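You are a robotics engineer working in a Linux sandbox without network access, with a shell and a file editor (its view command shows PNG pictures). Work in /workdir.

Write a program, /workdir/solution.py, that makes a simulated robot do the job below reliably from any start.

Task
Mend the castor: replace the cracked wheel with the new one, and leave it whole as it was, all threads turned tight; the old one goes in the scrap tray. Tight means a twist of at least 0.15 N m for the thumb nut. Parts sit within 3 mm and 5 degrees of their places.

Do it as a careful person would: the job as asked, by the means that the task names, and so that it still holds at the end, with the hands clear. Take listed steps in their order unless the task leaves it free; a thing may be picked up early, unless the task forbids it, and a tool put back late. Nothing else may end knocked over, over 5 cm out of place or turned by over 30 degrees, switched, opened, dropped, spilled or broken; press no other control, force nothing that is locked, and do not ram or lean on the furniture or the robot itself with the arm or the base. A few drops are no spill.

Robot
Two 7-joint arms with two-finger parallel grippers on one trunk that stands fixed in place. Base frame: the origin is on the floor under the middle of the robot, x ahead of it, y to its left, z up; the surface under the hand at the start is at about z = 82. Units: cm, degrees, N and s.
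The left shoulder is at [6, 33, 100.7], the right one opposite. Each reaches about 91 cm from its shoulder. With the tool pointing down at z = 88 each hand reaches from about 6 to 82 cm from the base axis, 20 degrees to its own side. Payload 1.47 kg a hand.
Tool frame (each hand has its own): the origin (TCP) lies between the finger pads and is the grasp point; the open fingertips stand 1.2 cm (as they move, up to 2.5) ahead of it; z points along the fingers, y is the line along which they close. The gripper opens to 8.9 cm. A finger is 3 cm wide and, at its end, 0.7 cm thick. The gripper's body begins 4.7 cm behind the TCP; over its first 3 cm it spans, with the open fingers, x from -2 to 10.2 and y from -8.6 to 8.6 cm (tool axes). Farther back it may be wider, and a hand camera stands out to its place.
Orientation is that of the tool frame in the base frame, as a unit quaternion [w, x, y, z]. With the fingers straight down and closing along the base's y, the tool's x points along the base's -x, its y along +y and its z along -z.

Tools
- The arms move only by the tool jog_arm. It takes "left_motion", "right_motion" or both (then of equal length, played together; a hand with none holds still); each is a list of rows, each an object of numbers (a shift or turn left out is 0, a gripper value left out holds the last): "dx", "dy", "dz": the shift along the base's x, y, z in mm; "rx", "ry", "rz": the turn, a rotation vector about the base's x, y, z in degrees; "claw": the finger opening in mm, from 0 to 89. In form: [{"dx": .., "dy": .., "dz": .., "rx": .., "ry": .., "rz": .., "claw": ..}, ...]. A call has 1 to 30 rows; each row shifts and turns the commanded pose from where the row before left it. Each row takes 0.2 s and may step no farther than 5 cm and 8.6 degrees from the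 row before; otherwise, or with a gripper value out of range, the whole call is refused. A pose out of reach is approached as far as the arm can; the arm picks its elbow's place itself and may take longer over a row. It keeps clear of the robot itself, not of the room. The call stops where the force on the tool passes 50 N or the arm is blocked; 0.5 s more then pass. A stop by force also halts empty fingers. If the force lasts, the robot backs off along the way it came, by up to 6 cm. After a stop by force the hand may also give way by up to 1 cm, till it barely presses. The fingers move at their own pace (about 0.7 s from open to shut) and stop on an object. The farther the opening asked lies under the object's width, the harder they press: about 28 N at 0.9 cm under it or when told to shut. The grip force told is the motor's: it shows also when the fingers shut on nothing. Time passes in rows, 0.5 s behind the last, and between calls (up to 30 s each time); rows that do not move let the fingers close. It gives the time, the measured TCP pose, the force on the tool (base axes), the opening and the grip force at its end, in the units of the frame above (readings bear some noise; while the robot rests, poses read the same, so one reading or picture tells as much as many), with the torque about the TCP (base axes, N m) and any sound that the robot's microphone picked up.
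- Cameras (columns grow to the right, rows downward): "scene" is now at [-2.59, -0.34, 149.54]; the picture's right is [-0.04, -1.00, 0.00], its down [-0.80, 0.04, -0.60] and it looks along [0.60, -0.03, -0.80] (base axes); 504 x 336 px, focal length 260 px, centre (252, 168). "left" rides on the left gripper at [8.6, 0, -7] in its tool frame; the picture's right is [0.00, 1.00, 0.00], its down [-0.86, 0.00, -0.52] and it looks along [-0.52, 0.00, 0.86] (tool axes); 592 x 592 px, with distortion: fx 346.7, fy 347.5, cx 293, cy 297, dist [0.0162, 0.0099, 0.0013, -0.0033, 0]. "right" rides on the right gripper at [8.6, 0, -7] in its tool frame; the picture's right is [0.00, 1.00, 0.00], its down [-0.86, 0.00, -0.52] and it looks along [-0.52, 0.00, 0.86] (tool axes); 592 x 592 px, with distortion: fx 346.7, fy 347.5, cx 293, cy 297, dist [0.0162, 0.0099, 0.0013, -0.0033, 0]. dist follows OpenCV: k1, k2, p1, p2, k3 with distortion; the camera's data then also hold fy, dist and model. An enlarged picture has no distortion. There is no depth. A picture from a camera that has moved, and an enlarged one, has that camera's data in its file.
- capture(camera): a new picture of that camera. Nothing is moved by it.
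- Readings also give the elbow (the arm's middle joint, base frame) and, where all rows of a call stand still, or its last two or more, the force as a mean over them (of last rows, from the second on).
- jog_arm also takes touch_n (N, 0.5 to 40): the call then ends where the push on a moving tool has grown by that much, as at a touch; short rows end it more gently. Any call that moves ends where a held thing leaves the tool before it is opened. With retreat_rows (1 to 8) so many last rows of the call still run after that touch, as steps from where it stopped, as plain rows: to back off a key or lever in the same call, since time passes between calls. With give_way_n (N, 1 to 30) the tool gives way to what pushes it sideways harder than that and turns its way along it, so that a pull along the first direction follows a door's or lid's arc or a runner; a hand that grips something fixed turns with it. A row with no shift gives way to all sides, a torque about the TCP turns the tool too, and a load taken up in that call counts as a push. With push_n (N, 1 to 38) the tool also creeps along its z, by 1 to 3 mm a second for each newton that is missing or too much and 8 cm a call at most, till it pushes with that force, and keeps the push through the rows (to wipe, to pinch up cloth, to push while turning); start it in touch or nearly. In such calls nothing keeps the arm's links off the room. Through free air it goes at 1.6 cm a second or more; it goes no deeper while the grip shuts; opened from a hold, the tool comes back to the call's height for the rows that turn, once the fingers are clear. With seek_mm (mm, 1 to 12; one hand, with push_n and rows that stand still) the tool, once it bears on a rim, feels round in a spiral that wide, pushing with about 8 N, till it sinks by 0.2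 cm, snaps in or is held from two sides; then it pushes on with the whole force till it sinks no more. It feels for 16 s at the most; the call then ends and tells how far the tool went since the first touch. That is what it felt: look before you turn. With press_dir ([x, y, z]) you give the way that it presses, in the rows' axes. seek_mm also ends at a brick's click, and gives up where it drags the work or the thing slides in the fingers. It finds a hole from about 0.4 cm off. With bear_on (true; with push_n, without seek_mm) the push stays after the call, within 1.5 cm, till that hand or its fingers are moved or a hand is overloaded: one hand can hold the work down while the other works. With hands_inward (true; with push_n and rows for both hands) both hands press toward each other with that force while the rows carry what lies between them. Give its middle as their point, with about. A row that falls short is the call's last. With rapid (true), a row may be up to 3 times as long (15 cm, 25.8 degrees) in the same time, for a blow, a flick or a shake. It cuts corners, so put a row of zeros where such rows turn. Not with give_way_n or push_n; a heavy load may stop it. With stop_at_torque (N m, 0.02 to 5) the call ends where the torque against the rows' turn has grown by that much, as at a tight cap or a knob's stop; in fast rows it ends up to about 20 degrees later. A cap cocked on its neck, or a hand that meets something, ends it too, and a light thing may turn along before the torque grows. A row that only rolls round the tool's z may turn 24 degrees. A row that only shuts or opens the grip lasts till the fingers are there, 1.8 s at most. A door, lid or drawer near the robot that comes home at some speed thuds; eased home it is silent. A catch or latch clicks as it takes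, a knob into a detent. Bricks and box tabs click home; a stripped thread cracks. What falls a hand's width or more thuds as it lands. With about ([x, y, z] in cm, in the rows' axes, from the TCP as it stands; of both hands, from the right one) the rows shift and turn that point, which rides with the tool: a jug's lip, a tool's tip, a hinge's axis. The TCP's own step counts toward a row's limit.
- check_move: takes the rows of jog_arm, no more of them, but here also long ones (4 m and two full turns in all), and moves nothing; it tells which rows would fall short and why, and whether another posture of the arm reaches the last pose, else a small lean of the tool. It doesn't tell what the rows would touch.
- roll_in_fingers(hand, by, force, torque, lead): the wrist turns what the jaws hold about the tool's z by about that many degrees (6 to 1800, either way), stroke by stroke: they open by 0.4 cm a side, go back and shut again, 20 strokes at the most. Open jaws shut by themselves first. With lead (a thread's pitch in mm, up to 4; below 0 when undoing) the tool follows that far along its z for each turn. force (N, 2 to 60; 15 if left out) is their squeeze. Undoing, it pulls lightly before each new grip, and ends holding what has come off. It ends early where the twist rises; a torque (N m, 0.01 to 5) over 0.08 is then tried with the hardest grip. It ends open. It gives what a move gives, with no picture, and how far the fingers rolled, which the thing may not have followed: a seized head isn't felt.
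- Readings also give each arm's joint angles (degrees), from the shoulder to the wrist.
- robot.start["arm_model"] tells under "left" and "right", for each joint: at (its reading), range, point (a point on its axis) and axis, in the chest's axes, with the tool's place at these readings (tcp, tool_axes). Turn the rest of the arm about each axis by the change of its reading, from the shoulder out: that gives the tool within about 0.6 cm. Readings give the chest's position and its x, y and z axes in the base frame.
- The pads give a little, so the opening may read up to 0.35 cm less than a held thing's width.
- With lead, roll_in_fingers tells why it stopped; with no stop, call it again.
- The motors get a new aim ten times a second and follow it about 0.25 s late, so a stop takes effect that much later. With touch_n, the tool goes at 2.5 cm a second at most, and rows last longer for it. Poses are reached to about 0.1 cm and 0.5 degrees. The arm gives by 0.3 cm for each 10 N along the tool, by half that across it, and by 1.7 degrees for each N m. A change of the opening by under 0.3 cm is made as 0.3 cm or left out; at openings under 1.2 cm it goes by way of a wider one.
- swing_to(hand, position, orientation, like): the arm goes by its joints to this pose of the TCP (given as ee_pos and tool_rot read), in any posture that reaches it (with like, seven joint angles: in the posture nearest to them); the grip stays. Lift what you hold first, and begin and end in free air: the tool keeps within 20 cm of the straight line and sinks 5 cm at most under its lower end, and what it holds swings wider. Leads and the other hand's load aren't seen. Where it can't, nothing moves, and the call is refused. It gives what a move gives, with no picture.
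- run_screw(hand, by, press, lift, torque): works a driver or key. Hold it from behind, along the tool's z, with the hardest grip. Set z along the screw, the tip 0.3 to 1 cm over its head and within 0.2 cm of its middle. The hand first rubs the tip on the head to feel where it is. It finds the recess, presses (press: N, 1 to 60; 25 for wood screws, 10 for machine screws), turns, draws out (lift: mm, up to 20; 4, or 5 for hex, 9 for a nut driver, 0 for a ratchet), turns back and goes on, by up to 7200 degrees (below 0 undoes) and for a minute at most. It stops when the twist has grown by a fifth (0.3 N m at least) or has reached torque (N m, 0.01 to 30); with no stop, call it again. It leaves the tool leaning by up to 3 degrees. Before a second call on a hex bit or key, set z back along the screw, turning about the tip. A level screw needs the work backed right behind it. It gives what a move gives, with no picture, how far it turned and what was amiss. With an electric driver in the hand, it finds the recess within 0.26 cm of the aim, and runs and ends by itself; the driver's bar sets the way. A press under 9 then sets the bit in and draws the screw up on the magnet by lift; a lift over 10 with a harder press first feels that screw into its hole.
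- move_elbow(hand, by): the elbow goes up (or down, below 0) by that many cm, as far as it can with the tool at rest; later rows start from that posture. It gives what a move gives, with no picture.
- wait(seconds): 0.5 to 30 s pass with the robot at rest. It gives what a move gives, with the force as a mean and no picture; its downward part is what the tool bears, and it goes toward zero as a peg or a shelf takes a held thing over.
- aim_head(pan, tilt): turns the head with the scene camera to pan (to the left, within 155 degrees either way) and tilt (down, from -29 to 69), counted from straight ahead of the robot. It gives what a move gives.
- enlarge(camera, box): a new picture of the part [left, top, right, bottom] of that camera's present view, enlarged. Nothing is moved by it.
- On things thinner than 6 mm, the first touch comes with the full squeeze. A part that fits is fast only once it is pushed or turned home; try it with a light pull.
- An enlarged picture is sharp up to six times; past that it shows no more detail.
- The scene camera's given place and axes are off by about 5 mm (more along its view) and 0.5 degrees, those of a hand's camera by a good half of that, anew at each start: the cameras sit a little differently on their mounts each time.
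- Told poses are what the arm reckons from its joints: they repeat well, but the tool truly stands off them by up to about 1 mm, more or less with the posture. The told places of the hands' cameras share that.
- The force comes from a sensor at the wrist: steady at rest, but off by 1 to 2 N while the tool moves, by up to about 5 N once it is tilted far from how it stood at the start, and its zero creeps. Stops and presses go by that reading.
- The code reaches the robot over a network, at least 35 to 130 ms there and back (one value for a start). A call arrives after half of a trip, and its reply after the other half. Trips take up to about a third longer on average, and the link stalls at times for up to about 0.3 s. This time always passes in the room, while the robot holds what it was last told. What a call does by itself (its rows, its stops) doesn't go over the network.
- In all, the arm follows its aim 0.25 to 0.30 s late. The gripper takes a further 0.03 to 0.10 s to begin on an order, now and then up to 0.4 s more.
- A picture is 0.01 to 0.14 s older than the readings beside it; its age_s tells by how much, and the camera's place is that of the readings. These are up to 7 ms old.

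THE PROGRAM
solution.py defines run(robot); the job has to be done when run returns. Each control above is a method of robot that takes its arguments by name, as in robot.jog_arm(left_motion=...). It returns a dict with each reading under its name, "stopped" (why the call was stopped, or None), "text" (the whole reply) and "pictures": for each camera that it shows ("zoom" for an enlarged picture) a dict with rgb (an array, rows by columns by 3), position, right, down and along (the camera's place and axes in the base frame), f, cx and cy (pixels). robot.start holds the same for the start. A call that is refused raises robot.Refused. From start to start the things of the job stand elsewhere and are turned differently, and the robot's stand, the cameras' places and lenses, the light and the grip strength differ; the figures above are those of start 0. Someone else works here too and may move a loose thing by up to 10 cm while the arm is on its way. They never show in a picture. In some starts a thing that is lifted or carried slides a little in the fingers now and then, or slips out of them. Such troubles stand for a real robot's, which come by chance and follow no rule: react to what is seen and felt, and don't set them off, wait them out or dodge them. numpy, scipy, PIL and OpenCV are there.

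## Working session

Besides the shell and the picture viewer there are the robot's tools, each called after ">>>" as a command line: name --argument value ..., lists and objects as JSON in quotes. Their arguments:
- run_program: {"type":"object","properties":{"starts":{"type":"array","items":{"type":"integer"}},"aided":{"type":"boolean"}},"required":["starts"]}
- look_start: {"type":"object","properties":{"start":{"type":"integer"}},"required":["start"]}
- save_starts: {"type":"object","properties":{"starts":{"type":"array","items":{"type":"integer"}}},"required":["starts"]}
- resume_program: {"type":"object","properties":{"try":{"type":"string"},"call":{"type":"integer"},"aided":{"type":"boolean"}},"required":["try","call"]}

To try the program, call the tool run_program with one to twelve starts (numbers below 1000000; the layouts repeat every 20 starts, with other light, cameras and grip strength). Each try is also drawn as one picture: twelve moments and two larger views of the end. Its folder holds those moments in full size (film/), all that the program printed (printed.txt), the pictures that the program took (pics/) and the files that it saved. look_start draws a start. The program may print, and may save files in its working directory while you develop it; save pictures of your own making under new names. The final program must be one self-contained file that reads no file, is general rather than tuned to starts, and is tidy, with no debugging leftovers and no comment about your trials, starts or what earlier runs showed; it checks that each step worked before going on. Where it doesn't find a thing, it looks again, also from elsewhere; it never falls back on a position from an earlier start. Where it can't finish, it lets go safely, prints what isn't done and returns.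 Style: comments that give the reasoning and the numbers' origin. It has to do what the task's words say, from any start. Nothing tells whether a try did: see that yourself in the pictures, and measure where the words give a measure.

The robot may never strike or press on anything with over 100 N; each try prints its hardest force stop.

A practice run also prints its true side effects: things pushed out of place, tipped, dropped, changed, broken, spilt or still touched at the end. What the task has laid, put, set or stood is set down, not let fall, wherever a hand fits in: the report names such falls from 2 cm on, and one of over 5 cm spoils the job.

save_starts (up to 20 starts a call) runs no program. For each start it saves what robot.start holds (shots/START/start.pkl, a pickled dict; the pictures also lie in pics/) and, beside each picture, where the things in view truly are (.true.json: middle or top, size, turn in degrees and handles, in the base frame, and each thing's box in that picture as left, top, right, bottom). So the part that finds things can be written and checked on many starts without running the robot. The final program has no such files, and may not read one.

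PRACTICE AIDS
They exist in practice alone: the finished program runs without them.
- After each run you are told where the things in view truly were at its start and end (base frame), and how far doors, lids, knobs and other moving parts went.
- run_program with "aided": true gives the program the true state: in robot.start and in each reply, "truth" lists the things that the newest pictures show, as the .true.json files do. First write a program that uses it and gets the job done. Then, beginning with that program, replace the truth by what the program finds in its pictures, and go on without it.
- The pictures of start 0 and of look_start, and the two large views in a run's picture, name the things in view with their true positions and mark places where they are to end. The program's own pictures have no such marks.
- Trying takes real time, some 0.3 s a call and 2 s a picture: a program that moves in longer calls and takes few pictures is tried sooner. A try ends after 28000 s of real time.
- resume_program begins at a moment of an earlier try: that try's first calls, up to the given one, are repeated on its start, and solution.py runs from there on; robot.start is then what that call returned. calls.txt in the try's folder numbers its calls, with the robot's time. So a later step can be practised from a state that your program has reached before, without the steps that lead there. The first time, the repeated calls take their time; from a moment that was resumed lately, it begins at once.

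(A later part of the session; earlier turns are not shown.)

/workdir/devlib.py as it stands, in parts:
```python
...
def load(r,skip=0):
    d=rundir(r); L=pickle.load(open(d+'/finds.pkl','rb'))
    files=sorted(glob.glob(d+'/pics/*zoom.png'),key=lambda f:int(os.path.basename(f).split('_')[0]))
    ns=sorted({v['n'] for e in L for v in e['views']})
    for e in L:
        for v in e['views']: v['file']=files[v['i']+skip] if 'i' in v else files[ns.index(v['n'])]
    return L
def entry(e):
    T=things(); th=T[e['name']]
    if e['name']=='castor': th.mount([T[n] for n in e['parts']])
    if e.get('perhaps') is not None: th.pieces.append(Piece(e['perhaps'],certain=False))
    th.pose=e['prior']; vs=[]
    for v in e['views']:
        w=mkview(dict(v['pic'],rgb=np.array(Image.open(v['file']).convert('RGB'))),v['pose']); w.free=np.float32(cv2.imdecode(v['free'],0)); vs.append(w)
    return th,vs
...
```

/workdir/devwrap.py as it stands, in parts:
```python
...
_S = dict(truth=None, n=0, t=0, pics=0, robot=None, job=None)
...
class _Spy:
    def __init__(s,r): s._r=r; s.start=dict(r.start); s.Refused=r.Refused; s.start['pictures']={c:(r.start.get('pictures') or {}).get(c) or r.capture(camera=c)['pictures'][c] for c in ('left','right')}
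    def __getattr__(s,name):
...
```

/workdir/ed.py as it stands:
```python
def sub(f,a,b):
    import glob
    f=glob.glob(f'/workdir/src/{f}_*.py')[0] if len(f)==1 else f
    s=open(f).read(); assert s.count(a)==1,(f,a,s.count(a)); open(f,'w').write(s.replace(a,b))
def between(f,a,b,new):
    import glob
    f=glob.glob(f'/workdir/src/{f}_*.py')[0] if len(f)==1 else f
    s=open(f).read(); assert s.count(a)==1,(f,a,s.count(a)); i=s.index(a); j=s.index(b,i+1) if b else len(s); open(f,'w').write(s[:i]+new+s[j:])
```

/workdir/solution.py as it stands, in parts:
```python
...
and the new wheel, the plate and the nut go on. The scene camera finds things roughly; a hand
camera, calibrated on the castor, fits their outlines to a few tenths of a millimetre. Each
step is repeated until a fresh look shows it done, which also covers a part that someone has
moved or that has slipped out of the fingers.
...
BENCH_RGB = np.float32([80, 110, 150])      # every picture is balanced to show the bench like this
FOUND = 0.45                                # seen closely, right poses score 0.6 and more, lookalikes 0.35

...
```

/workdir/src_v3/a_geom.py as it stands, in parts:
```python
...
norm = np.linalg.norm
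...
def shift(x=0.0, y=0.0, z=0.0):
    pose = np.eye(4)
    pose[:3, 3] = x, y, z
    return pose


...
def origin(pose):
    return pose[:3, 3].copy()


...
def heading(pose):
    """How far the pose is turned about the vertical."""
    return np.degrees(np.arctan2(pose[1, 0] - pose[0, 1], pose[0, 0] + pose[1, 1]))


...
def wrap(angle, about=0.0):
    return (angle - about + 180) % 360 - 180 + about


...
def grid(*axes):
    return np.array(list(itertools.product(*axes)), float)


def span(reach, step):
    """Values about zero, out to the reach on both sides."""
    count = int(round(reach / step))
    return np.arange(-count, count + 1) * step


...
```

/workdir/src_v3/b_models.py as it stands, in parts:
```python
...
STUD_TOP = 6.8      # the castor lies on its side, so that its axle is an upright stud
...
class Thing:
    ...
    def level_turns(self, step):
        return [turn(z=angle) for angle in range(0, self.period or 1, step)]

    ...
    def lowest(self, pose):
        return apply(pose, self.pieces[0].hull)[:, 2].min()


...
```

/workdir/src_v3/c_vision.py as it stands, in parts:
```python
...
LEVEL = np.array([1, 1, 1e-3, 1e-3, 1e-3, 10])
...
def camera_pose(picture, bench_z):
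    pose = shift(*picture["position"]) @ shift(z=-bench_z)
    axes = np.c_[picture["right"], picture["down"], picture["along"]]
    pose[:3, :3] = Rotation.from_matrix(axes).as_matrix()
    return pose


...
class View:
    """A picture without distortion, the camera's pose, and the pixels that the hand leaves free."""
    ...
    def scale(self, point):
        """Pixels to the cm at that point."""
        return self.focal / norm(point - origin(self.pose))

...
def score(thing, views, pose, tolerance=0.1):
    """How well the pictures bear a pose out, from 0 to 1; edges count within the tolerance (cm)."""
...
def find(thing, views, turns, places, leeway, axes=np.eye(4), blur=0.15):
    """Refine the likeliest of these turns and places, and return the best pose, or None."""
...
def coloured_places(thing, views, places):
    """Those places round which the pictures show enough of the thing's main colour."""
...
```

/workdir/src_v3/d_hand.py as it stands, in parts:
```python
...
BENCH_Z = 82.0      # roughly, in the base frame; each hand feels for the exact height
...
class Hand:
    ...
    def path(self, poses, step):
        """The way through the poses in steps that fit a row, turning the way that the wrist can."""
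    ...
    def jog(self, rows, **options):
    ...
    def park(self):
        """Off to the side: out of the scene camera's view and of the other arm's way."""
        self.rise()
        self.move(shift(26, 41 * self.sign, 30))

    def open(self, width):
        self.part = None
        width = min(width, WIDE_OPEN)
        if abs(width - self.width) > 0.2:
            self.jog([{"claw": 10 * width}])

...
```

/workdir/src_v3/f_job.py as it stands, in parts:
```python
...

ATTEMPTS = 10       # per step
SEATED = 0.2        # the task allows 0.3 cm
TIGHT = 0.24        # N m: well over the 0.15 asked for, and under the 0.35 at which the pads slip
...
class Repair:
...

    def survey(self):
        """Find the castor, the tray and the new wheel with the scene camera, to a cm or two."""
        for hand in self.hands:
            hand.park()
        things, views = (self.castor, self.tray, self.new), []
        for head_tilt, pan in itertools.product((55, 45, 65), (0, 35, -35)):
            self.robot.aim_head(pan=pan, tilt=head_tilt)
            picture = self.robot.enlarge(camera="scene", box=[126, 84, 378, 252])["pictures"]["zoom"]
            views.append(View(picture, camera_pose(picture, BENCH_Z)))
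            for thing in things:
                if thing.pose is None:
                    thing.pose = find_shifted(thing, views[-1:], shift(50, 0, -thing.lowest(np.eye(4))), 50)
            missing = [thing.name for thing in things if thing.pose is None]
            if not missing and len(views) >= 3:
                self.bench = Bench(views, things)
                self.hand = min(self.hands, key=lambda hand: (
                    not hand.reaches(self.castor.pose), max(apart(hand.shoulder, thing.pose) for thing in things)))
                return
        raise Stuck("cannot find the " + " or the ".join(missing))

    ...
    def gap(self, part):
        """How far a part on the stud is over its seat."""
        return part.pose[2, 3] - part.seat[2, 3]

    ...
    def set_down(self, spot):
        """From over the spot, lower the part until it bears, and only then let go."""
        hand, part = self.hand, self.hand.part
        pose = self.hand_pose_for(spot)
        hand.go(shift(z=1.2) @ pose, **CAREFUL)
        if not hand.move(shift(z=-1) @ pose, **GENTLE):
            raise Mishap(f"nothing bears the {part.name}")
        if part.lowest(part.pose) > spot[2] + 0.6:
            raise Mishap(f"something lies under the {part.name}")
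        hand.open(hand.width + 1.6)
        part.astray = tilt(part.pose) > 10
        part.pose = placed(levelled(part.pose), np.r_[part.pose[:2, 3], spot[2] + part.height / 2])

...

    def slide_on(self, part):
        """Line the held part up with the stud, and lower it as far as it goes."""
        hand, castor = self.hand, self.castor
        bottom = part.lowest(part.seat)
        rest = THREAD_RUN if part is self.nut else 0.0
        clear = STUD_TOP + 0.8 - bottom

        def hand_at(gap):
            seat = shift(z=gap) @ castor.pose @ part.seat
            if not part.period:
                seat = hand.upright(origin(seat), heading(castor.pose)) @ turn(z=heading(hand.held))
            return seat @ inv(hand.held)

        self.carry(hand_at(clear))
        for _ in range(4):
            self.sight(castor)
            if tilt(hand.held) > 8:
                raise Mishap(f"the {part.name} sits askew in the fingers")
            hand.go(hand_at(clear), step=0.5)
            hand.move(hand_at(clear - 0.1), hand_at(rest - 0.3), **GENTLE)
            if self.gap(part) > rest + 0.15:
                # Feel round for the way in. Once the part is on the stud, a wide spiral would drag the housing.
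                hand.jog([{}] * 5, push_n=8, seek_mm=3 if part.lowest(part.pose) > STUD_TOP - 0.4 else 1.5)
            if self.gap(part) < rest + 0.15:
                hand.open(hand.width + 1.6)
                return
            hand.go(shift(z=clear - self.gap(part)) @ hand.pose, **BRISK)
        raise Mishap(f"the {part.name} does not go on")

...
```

```bash
cd /workdir; cat > /tmp/e2.py <<'EOF'
from ed import *
between('f','            if self.gap(part) > rest + 0.15:','                hand.open(hand.width + 1.6)\n                return\n','''            if self.push_home(rest):
''')
sub('f','''    def slide_on(self, part):
''','''    def push_home(self, rest):
        """If the held part has stopped short of that gap, push it lightly, and then feel round for the
        way in. The spiral is small once it is on the stud, where it would drag the housing along."""
        part = self.hand.part
        for feel in (False, True, True):
            if self.gap(part) > rest + SEATED:
                spiral = 3 if part.lowest(part.pose) > STUD_TOP - 0.4 else 1.5
                self.hand.jog([{}] * 15, push_n=8, **({"seek_mm": spiral} if feel else {}))
        return self.gap(part) <= rest + SEATED

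    def slide_on(self, part):
''')
EOF
python3 -c "import sys; sys.path.insert(0,'/workdir'); exec(open('/tmp/e2.py').read())"; sed -n '/def push_home/,/# The thread/p' src/f_job.py; cat devlib.py t13.py; nproc
```

```text
    def push_home(self, rest):
        """If the held part has stopped short of that gap, push it lightly, and then feel round for the
        way in. The spiral is small once it is on the stud, where it would drag the housing along."""
        part = self.hand.part
        for feel in (False, True, True):
            if self.gap(part) > rest + SEATED:
                spiral = 3 if part.lowest(part.pose) > STUD_TOP - 0.4 else 1.5
                self.hand.jog([{}] * 15, push_n=8, **({"seek_mm": spiral} if feel else {}))
        return self.gap(part) <= rest + SEATED

    def slide_on(self, part):
        """Line the held part up with the stud, and lower it as far as it goes."""
        hand, castor = self.hand, self.castor
        bottom = part.lowest(part.seat)
        rest = THREAD_RUN if part is self.nut else 0.0
        clear = STUD_TOP + 0.8 - bottom

        def hand_at(gap):
            seat = shift(z=gap) @ castor.pose @ part.seat
            if not part.period:
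                seat = hand.upright(origin(seat), heading(castor.pose)) @ turn(z=heading(hand.held))
            return seat @ inv(hand.held)

        self.carry(hand_at(clear))
        for _ in range(4):
            self.sight(castor)
            if tilt(hand.held) > 8:
                raise Mishap(f"the {part.name} sits askew in the fingers")
            hand.go(hand_at(clear), step=0.5)
            hand.move(hand_at(clear - 0.1), hand_at(rest - 0.3), **GENTLE)
            if self.push_home(rest):
                hand.open(hand.width + 1.6)
                return
            hand.go(shift(z=clear - self.gap(part)) @ hand.pose, **BRISK)
        raise Mishap(f"the {part.name} does not go on")

    # The thread
import pickle,json,time,glob,sys
from PIL import Image
for f in sorted(glob.glob('src/*.py')): exec(compile(open(f).read(),f,'exec'))
def told(pic,bench=82):
    T=np.eye(4); T[:3,:3]=Rotation.from_matrix(np.c_[pic['right'],pic['down'],pic['along']]).as_matrix(); T[:3,3]=pic['position']; T[2,3]-=bench; return T
def mkview(pic,pose):
    v=View(pic,pose); v.rgb=pic['rgb']; return v
def draw(v,items):
    im=(v.rgb*(0.6+0.4*v.free[...,None])).astype('u1')
    for th,pose in items:
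        if pose is None: continue
        T=inv(v.pose)@pose; P=v.outline(th.pieces,T,0.15)[0]
        for q in v.project(apply(T,P)): cv2.circle(im,tuple((q*16).round().astype(int)),10,(0,255,0),-1,cv2.LINE_AA,4)
    return im
def sheet(ims,cols,size=None,out='pics/a.png'):
    ims=[Image.fromarray(i) for i in ims]
    if size: ims=[i.resize((size,int(size*i.height/i.width)),Image.LANCZOS) for i in ims]
    w=max(i.width for i in ims);h=max(i.height for i in ims)
    M=Image.new('RGB',(w*cols,h*((len(ims)+cols-1)//cols)))
    for k,i in enumerate(ims): M.paste(i,(w*(k%cols),h*(k//cols)))
    M.save(out)
def ps(p): return None if p is None else f'{np.round(origin(p),2)} h{heading(p):.1f} t{tilt(p):.1f}'
import os
def things():
    old,new,plate,nut=make_wheel('cracked wheel','grey'),make_wheel('new wheel','orange'),make_plate(),make_nut()
    return {t.name:t for t in (old,new,plate,nut,Tray(),Castor([old,plate,nut]))}
def rundir(r):
    a,_,b=str(r).partition('_'); return glob.glob(f'runs/{int(a):03d}_start{b or "*"}')[0]
def load(r,skip=0):
    d=rundir(r); L=pickle.load(open(d+'/finds.pkl','rb'))
    files=sorted(glob.glob(d+'/pics/*zoom.png'),key=lambda f:int(os.path.basename(f).split('_')[0]))
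    ns=sorted({v['n'] for e in L for v in e['views']})
    for e in L:
        for v in e['views']: v['file']=files[v['i']+skip] if 'i' in v else files[ns.index(v['n'])]
    return L
def entry(e):
    T=things(); th=T[e['name']]
    if e['name']=='castor': th.mount([T[n] for n in e['parts']])
    if e.get('perhaps') is not None: th.pieces.append(Piece(e['perhaps'],certain=False))
    th.pose=e['prior']; vs=[]
    for v in e['views']:
        w=mkview(dict(v['pic'],rgb=np.array(Image.open(v['file']).convert('RGB'))),v['pose']); w.free=np.float32(cv2.imdecode(v['free'],0)); vs.append(w)
    return th,vs
def drawfit(v,th,pose):
    im=(v.rgb*(0.6+0.4*v.free[...,None])).astype('u1')
    if pose is None: return im
    T=inv(v.pose)@pose; P,N,off,clear,inview=v.match(th.pieces,T,0.12)
    for q,n,o,c,i in zip(v.project(apply(T,P)),N,off,clear,inview):
        ok=abs(o)<max(1.5,0.08*v.scale(origin(pose)))
        col=(90,90,255) if i<.5 else (255,255,0) if c<.5 else (0,255,0) if ok else (255,0,0)
        cv2.circle(im,tuple((q*16).round().astype(int)),20,col,-1,cv2.LINE_AA,4)
    return im
# re-run logged finds with the present code
exec(open('devlib.py').read())
import collections, multiprocessing as mp
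cv2.setNumThreads(1)
K=dict(level=LEVEL,stud=ON_STUD,hand=IN_HAND)
def job(r):
    out=[]
    for e in load(r):
        if e['pose'] is None or e['places'] is None or e['turns'] is None or e['kind'] not in K or not e['true'] or e['views'][0]['n']<9: continue
        th,vs=entry(e); t=time.process_time(); p=find(th,vs,e['turns'],e['places'],K[e['kind']],*e['a'],**e['k']); t=time.process_time()-t
        if p is None: print('NONE',r,e['name'],e['views'][0]['n'],e['true']['centre']); continue
        m=apply(p,np.array([1.,0,3.4])) if th.name=='castor' else apply(p,np.array([0,0,1.25])) if th.name=='scrap tray' else origin(p)
        out.append(((e['name'],e['kind']),np.r_[score(th,vs,p),m-e['true']['centre']+[0,0,82],t]))
    return out
D=collections.defaultdict(list)
with mp.Pool(2) as p:
    for o in p.map(job,[f"{r}_{d.split('start')[1]}" for r in sys.argv[1:] for d in glob.glob(f'runs/{int(r):03d}_*')]):
        for k,v in o: D[k].append(v)
for k in sorted(D): A=np.array(D[k]); print(f'{k[0]:14}{k[1]:6}',len(A),f'min {A[:,0].min():.2f} med {np.median(A[:,0]):.2f} mean',A[:,1:4].mean(0).round(2),'sd',A[:,1:4].std(0).round(2),'max',abs(A[:,1:4]).max(0).round(2),f't{A[:,4].mean():.2f}')
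2
```

```bash
cd /workdir; cat > t16.py <<'EOF'
# scene-camera finds: true score against the best lookalike
exec(open('devlib.py').read())
import multiprocessing as mp
cv2.setNumThreads(1)
FOUND=0.1
def job(r):
    out=f'{r:6}'
    for e in load(r)[:3]:
        th,vs=entry(e); p0=shift(50,0,-th.lowest(np.eye(4))); step=0.2+0.05*th.radius
        places=coloured_places(th,vs,origin(p0)+grid(span(50,step),span(50,step),[0]))
        turns=[s@p0 for s in th.level_turns(10)]
        far=places[norm(places-origin(e['pose']),axis=1)>th.radius+5]
        q=find(th,vs,turns,far,LEVEL,blur=step/2)
        out+=f" | {th.name[:6]} {score(th,vs,e['pose']):.2f} vs {0 if q is None else score(th,vs,q):.2f}"
        if th.name=='castor':
            near=places[norm(places-origin(e['pose']),axis=1)<6]
            q=find(th,vs,[t for t in turns if abs(wrap(heading(t)-heading(e['pose'])))>30],near,LEVEL,blur=step/2)
            out+=f" turned {0 if q is None else score(th,vs,q):.2f} px/cm {vs[0].scale(origin(e['pose'])):.1f}"
    return out
with mp.Pool(2) as p:
    for o in p.imap(job,[f"{r}_{d.split('start')[1]}" for r in sys.argv[1:] for d in sorted(glob.glob(f'runs/{int(r):03d}_*'))]): print(o)
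EOF
time python3 t16.py 36 29 2>&1 | tail -30
```

```text
36_40  | castor 0.59 vs 0.29 turned 0.45 px/cm 4.8 | scrap  0.77 vs 0.00 | new wh 0.70 vs 0.00
36_41  | castor 0.70 vs 0.20 turned 0.45 px/cm 6.1 | scrap  0.87 vs 0.00 | new wh 0.79 vs 0.00
36_42  | castor 0.61 vs 0.25 turned 0.45 px/cm 5.2 | scrap  0.86 vs 0.00 | new wh 0.71 vs 0.00
36_43  | castor 0.56 vs 0.24 turned 0.39 px/cm 5.6 | scrap  0.65 vs 0.00 | new wh 0.69 vs 0.00
36_44  | castor 0.61 vs 0.29 turned 0.50 px/cm 4.4 | scrap  0.84 vs 0.00 | new wh 0.64 vs 0.00
36_45  | castor 0.63 vs 0.27 turned 0.43 px/cm 5.9 | scrap  0.81 vs 0.00 | new wh 0.74 vs 0.00
36_46  | castor 0.62 vs 0.25 turned 0.44 px/cm 5.2 | scrap  0.89 vs 0.00 | new wh 0.70 vs 0.00
36_49  | castor 0.58 vs 0.26 turned 0.41 px/cm 5.0 | scrap  0.75 vs 0.00 | new wh 0.67 vs 0.00
36_50  | castor 0.62 vs 0.31 turned 0.43 px/cm 5.7 | scrap  0.93 vs 0.00 | new wh 0.75 vs 0.00
36_51  | castor 0.59 vs 0.24 turned 0.47 px/cm 4.7 | scrap  0.87 vs 0.00 | new wh 0.73 vs 0.00
36_57  | castor 0.60 vs 0.33 turned 0.44 px/cm 4.8 | scrap  0.71 vs 0.00 | new wh 0.70 vs 0.00
36_58  | castor 0.47 vs 0.18 turned 0.33 px/cm 4.3 | scrap  0.77 vs 0.00 | new wh 0.72 vs 0.00
29_10  | castor 0.60 vs 0.32 turned 0.43 px/cm 5.1 | scrap  0.94 vs 0.00 | new wh 0.74 vs 0.00
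29_11  | castor 0.59 vs 0.27 turned 0.46 px/cm 4.3 | scrap  0.88 vs 0.00 | new wh 0.67 vs 0.00
29_12  | castor 0.60 vs 0.26 turned 0.43 px/cm 5.2 | scrap  0.93 vs 0.00 | new wh 0.70 vs 0.00
29_13  | castor 0.63 vs 0.34 turned 0.47 px/cm 5.3 | scrap  0.92 vs 0.00 | new wh 0.77 vs 0.00
29_14  | castor 0.60 vs 0.37 turned 0.45 px/cm 4.7 | scrap  0.95 vs 0.00 | new wh 0.75 vs 0.00
29_15  | castor 0.61 vs 0.21 turned 0.43 px/cm 5.2 | scrap  0.83 vs 0.00 | new wh 0.71 vs 0.00
29_16  | castor 0.58 vs 0.20 turned 0.44 px/cm 6.0 | scrap  0.61 vs 0.00 | new wh 0.73 vs 0.00
29_17  | castor 0.65 vs 0.34 turned 0.46 px/cm 5.2 | scrap  0.87 vs 0.00 | new wh 0.75 vs 0.00
29_19  | castor 0.67 vs 0.26 turned 0.39 px/cm 6.4 | scrap  0.84 vs 0.00 | new wh 0.71 vs 0.00
29_7   | castor 0.60 vs 0.29 turned 0.42 px/cm 5.2 | scrap  0.81 vs 0.00 | new wh 0.68 vs 0.00
29_8   | castor 0.57 vs 0.37 turned 0.48 px/cm 4.6 | scrap  0.81 vs 0.00 | new wh 0.65 vs 0.00
29_9   | castor 0.60 vs 0.25 turned 0.43 px/cm 5.0 | scrap  0.86 vs 0.00 | new wh 0.66 vs 0.00
real	2m52.339s
user	5m28.222s
sys	0m0.590s
```

```bash
cd /workdir; cat > /tmp/e3.py <<'EOF'
from ed import *
between('f','    def survey(self):','            views.append(View(picture, camera_pose(picture, BENCH_Z)))','''    def survey(self):
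        """Find the castor, the tray and the new wheel with the scene camera, to a cm or two.
        Three wide views cover the bench; what they do not show clearly is sought in closer ones."""
        for hand in self.hands:
            hand.park()
        things, views = (self.castor, self.tray, self.new), []
        for zoom, pan, down in [*itertools.product([2], (0, 35, -35), [55]),
                                *itertools.product([4], (0, 20, -20, 40, -40), (53, 44, 62))]:
            self.robot.aim_head(pan=pan, tilt=down)
            box = [round(middle * (1 + side / zoom)) for side in (-1, 1) for middle in SCENE_MIDDLE]
            picture = self.robot.enlarge(camera="scene", box=box)["pictures"]["zoom"]
''')
sub('f','''ATTEMPTS = 10       # per step
''','''SCENE_MIDDLE = 252, 168     # of the scene camera's picture
ATTEMPTS = 10       # per step
''')
EOF
python3 -c "import sys; sys.path.insert(0,'/workdir'); exec(open('/tmp/e3.py').read())"; sed -n '/^SCENE_M/,/def loose_things/p' src/f_job.py; cat x_common.py; cat build.sh
```

```text
SCENE_MIDDLE = 252, 168     # of the scene camera's picture
ATTEMPTS = 10       # per step
SEATED = 0.2        # the task allows 0.3 cm
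TIGHT = 0.24        # N m: well over the 0.15 asked for, and under the 0.35 at which the pads slip
LOOSENING = 0.6     # N m: all that the pads can give
RUNNING = 0.15      # N m: ample for a loose nut, which takes 0.03


class Repair:
    def __init__(self, robot):
        self.robot = robot
        self.hands = [Hand(robot, "right"), Hand(robot, "left")]
        self.hand = self.hands[0]       # the one at work; the other is parked
        self.old, self.new = make_wheel("cracked wheel", "grey"), make_wheel("new wheel", "orange")
        self.plate, self.nut, self.tray = make_plate(), make_nut(), Tray()
        self.castor = Castor([self.old, self.plate, self.nut])
        self.bench = None
        self.failed_grips, self.failed_spots = [], []
        self.torque = TIGHT

    # Knowing where things are

    def survey(self):
        """Find the castor, the tray and the new wheel with the scene camera, to a cm or two.
        Three wide views cover the bench; what they do not show clearly is sought in closer ones."""
        for hand in self.hands:
            hand.park()
        things, views = (self.castor, self.tray, self.new), []
        for zoom, pan, down in [*itertools.product([2], (0, 35, -35), [55]),
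                                *itertools.product([4], (0, 20, -20, 40, -40), (53, 44, 62))]:
            self.robot.aim_head(pan=pan, tilt=down)
            box = [round(middle * (1 + side / zoom)) for side in (-1, 1) for middle in SCENE_MIDDLE]
            picture = self.robot.enlarge(camera="scene", box=box)["pictures"]["zoom"]
            views.append(View(picture, camera_pose(picture, BENCH_Z)))
            for thing in things:
                if thing.pose is None:
                    thing.pose = find_shifted(thing, views[-1:], shift(50, 0, -thing.lowest(np.eye(4))), 50)
            missing = [thing.name for thing in things if thing.pose is None]
            if not missing and len(views) >= 3:
                self.bench = Bench(views, things)
                self.hand = min(self.hands, key=lambda hand: (
                    not hand.reaches(self.castor.pose), max(apart(hand.shoulder, thing.pose) for thing in things)))
                return
        raise Stuck("cannot find the " + " or the ".join(missing))

    def loose_things(self, without=None):
def _quick(robot, mounted, cal, bench_z, at, new):
    """Job state for a resumed experiment."""
    job=Repair(robot); h=job.hand; h.bench_z=bench_z; h.calibrated=True; h.camera_error=nudge(cal)
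    job.castor.pose=shift(*at); job.tray.pose=shift(at[0],at[1]+18); job.new.pose=shift(*new,1.09)
    for p in job.castor.parts: p.pose=job.castor.pose@p.seat
    job.castor.mount(job.castor.parts[:mounted])
    job.bench=Bench.__new__(Bench); job.bench.eye=np.array([-2,0,67.]); job.bench.bare=np.float32((CELLS[...,0]>at[0]-19)&(CELLS[...,0]<at[0]+10)&(CELLS[...,1]<at[1]+26))
    return job
#!/bin/bash
# build.sh            -> final program;  build.sh dev [extra.py] -> with logging
cd /workdir
cat src/_doc.txt src/*.py > solution.py
if [ "$1" = dev ]; then cat devwrap.py $2 >> solution.py; fi
python3 -m py_compile solution.py && wc -l solution.py
```

```bash
cd /workdir; cat > /tmp/e4.py <<'EOF'
from ed import *
sub('f','''SCENE_MIDDLE = 252, 168     # of the scene camera's picture
''','')
sub('f','''            box = [round(middle * (1 + side / zoom)) for side in (-1, 1) for middle in SCENE_MIDDLE]
''','''            box = [round(size / 2 * (1 + side / zoom)) for side in (-1, 1) for size in (columns, rows)]
''')
sub('f','''        things, views = (self.castor, self.tray, self.new), []
''','''        things, views = (self.castor, self.tray, self.new), []
        rows, columns, _ = self.robot.start["pictures"]["scene"]["rgb"].shape
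''')
sub('devwrap.py',"for c in ('left','right')}","for c in ('left','right','scene')}")
EOF
python3 -c "import sys; sys.path.insert(0,'/workdir'); exec(open('/tmp/e4.py').read())"
cat > x.py <<'EOF'

_fs=find_shifted
def find_shifted(thing,views,*a,**k):
    p=_fs(thing,views,*a,**k)
    print('Trying',_S['pics'],thing.name[:6],p is not None and (origin(p)[:2].round().tolist(),round(score(thing,views,p),2).item()))
    return p if _S['pics']>3 else None
def _run(robot):
    Repair(robot).survey()
EOF
./build.sh dev x.py
```

```text
1517 solution.py
```

>>> run_program --starts '[58,78,62]' --aided true

```text
start 58: the program ran to its end; ended at 44 s after 10 calls; force stops 0; side effects: none; picture: runs/037_start58/film.png
truly, at the start (base frame, cm): wheel middle [57.7, -13.6, 83.1], turned 106.0 degrees; black cover plate middle [55.0, 1.2, 87.3], turned -45.0 degrees; thumb nut middle [53.7, 0.0, 88.5], turned -45.0 degrees; cracked wheel middle [53.7, 0.0, 85.8], turned -45.0 degrees; scrap top [41.0, 12.7, 82.4], turned -45.0 degrees; scrap tray middle [41.0, 12.7, 83.2], turned -45.0 degrees; sharpener crank middle [53.3, 35.8, 93.2], turned to 0.0 degrees (shut 0.0, open 360.0); castor housing middle [54.4, 0.7, 85.4], turned -45.0 degrees; pen pot middle [61.5, 13.4, 86.9], turned 135.0 degrees
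truly, at the end (base frame, cm): wheel middle [57.7, -13.6, 83.1], turned 106.0 degrees; black cover plate middle [55.0, 1.2, 87.3], turned -45.0 degrees; thumb nut middle [53.7, 0.0, 88.5], turned -45.0 degrees; cracked wheel middle [53.7, 0.0, 85.8], turned -45.0 degrees; scrap top [41.0, 12.7, 82.4], turned -45.0 degrees; sharpener crank middle [53.3, 35.8, 93.2], turned to 0.0 degrees (shut 0.0, open 360.0); scrap tray middle [41.0, 12.7, 83.2], turned -45.0 degrees
truly, parts that move: sharpener crank turns from 0 (shut) to 360 (open) degrees: 0 at the start, 0 to 0 on the way, 0 at the end
1x Trying 1 castor ([55.0, -0.0], 0.47) | 1x Trying 1 scrap  ([43.0, 13.0], 0.8) | 1x Trying 1 new wh ([59.0, -14.0], 0.71) | 1x Trying 2 castor ([55.0, -0.0], 0.49) | 1x Trying 2 scrap  ([42.0, 13.0], 0.74) | 1x Trying 2 new wh ([59.0, -14.0], 0.79) | 1x Trying 3 castor ([55.0, -1.0], 0.48) | 1x Trying 3 scrap  ([43.0, 12.0], 0.83) | 1x Trying 3 new wh ([59.0, -15.0], 0.72) | 1x Trying 4 castor ([56.0, -0.0], 0.72) | 1x Trying 4 scrap  ([43.0, 13.0], 0.77) | 1x Trying 4 new wh ([59.0, -14.0], 0.9) DONE 0 
END robot time 44.3 calls 10 pics 4 cpu 38

start 78: the program ran to its end; ended at 43 s after 10 calls; force stops 0; side effects: none; picture: runs/037_start78/film.png
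truly, at the start (base frame, cm): wheel middle [57.7, -13.6, 83.1], turned 106.0 degrees; black cover plate middle [55.0, 1.2, 87.3], turned -45.0 degrees; thumb nut middle [53.7, 0.0, 88.5], turned -45.0 degrees; cracked wheel middle [53.7, 0.0, 85.8], turned -45.0 degrees; scrap top [41.0, 12.7, 82.4], turned -45.0 degrees; scrap tray middle [41.0, 12.7, 83.2], turned -45.0 degrees; sharpener crank middle [53.3, 35.8, 93.2], turned to 0.0 degrees (shut 0.0, open 360.0); castor housing middle [54.4, 0.7, 85.4], turned -45.0 degrees; pen pot middle [61.5, 13.4, 86.9], turned 135.0 degrees
truly, at the end (base frame, cm): wheel middle [57.7, -13.6, 83.1], turned 106.0 degrees; black cover plate middle [55.0, 1.2, 87.3], turned -45.0 degrees; thumb nut middle [53.7, 0.0, 88.5], turned -45.0 degrees; cracked wheel middle [53.7, 0.0, 85.8], turned -45.0 degrees; scrap top [41.0, 12.7, 82.4], turned -45.0 degrees; sharpener crank middle [53.3, 35.8, 93.2], turned to 0.0 degrees (shut 0.0, open 360.0); scrap tray middle [41.0, 12.7, 83.2], turned -45.0 degrees
truly, parts that move: sharpener crank turns from 0 (shut) to 360 (open) degrees: 0 at the start, 0 to 0 on the way, 0 at the end
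1x Trying 1 castor ([54.0, -1.0], 0.47) | 1x Trying 1 scrap  ([41.0, 12.0], 0.67) | 1x Trying 1 new wh ([58.0, -14.0], 0.67) | 1x Trying 2 castor ([55.0, -1.0], 0.48) | 1x Trying 2 scrap  ([42.0, 12.0], 0.66) | 1x Trying 2 new wh False | 1x Trying 3 castor ([53.0, -0.0], 0.5) | 1x Trying 3 scrap  ([41.0, 13.0], 0.75) | 1x Trying 3 new wh ([57.0, -14.0], 0.65) | 1x Trying 4 castor ([54.0, -1.0], 0.69) | 1x Trying 4 scrap  ([41.0, 12.0], 0.75) | 1x Trying 4 new wh ([58.0, -14.0], 0.75) DONE 0 
END robot time 43.0 calls 10 pics 4 cpu 36

start 62: the program ran to its end; ended at 46 s after 22 calls; force stops 0; side effects: none; picture: runs/037_start62/film.png
truly, at the start (base frame, cm): wheel middle [46.6, -28.0, 83.1], turned -57.0 degrees; black cover plate middle [44.8, -13.0, 87.3], turned -90.0 degrees; thumb nut middle [43.0, -13.0, 88.5], turned -90.0 degrees; cracked wheel middle [43.0, -13.0, 85.8], turned -90.0 degrees; scrap top [43.0, 5.0, 82.4], turned -90.0 degrees; castor housing middle [44.0, -13.0, 85.4], turned -90.0 degrees; scrap tray middle [43.0, 5.0, 83.2], turned -90.0 degrees; sponge middle [58.0, -25.0, 83.6]; silver binder clip arm middle [58.9, -37.3, 83.4], turned to -0.0 degrees (shut 0.0, open 30.0); sharpener crank middle [68.0, 12.6, 93.2], turned to 0.0 degrees (shut 0.0, open 360.0); silver binder clip middle [59.0, -38.2, 82.7], turned -170.0 degrees; black binder clip arm middle [57.1, -44.7, 83.4], turned to -0.0 degrees (shut 0.0, open 30.0); pen pot middle [58.0, -9.0, 86.9], turned 90.0 degrees; black binder clip middle [56.4, -45.0, 82.7], turned 110.0 degrees; white marking chalk middle [67.8, -35.1, 82.3], turned 115.0 degrees
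truly, at the end (base frame, cm): wheel middle [46.6, -28.0, 83.1], turned -57.0 degrees; black cover plate middle [44.8, -13.0, 87.3], turned -90.0 degrees; thumb nut middle [43.0, -13.0, 88.5], turned -90.0 degrees; cracked wheel middle [43.0, -13.0, 85.8], turned -90.0 degrees; scrap top [43.0, 5.0, 82.4], turned -90.0 degrees; black binder clip arm middle [57.1, -44.7, 83.4], turned to -0.0 degrees (shut 0.0, open 30.0); black binder clip middle [56.4, -45.0, 82.7], turned 110.0 degrees; silver binder clip arm middle [58.9, -37.3, 83.4], turned to -0.0 degrees (shut 0.0, open 30.0); castor housing middle [44.0, -13.0, 85.4], turned -90.0 degrees; silver binder clip middle [59.0, -38.2, 82.7], turned -170.0 degrees
truly, parts that move: silver binder clip arm turns from 0 (shut) to 30 (open) degrees: -0 at the start, -0 to -0 on the way, -0 at the end; sharpener crank turns from 0 (shut) to 360 (open) degrees: 0 at the start, 0 to 0 on the way, 0 at the end; black binder clip arm turns from 0 (shut) to 30 (open) degrees: -0 at the start, -0 to -0 on the way, -0 at the end
1x Trying 1 castor ([43.0, -14.0], 0.69) | 1x Trying 1 scrap  ([43.0, 5.0], 0.81) | 1x Trying 1 new wh ([47.0, -29.0], 0.73) | 1x Trying 2 castor False | 1x Trying 2 scrap  ([43.0, 4.0], 0.76) | 1x Trying 2 new wh False | 1x Trying 3 castor ([43.0, -13.0], 0.69) | 1x Trying 3 scrap  ([43.0, 5.0], 0.91) | 1x Trying 3 new wh ([46.0, -28.0], 0.74) | 1x Trying 4 castor ([43.0, -14.0], 0.7) | 1x Trying 4 scrap  ([43.0, 5.0], 0.84) | 1x Trying 4 new wh False | 1x Trying 5 new wh False | 1x Trying 6 new wh False | 1x Trying 7 new wh False | 1x Trying 8 new wh False | 1x Trying 9 new wh False | 1x Trying 10 new wh ([46.0, -29.0], 0.84) DONE 0 
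END robot time 45.7 calls 22 pics 10 cpu 27
```

```bash
cd /workdir; cat > /tmp/e5.py <<'EOF'
from ed import *
sub('src/_doc.txt','''camera, calibrated on the castor, fits their outlines to a few tenths of a millimetre. Each
step is repeated''','''camera, calibrated on the castor, fits their outlines to about half a millimetre. Each
step is repeated''')
sub('c','''# seen closely, right poses score 0.6 and more, lookalikes 0.35''','''# a right pose has most of its outline on edges, a lookalike a third''')
EOF
python3 -c "import sys; sys.path.insert(0,'/workdir'); exec(open('/tmp/e5.py').read())"; ./build.sh; awk 'length>120{print FILENAME": "FNR": "length}' solution.py; python3 -m pyflakes solution.py 2>&1 | head; python3 - <<'EOF'
import ast,re,collections
s=open('/workdir/solution.py').read(); t=ast.parse(s)
names=[n.name for n in ast.walk(t) if isinstance(n,(ast.FunctionDef,ast.ClassDef))]+[x.id for n in t.body if isinstance(n,ast.Assign) for x in n.targets if isinstance(x,ast.Name)]
print([n for n in names if len(re.findall(r'\b'+n+r'\b',s))<2])
print([l for l in s.splitlines() if re.search(r'trial|start \d|earlier|debug|TODO|open\(\"|truth',l)])
EOF
```

```text
1419 solution.py
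python3.13: No module named pyflakes
['run']
['        Cameras look from above, so later (higher) pieces hide earlier ones."""', '        def misses(trial):', '            return np.concatenate([((view.project(apply(to_camera(trial, view), points)) - edges) * normals).sum(axis=1)', '    values = adjust(thing.pieces, views, lambda trial, view: inv(view.pose) @ axes @ nudge(trial) @ rest,', '        values = adjust(castor.pieces, views, lambda trial, view: inv(view.pose @ nudge(trial)) @ castor_at(trial),']
```

```bash
cd /workdir; ./build.sh dev
```

```text
1509 solution.py
```

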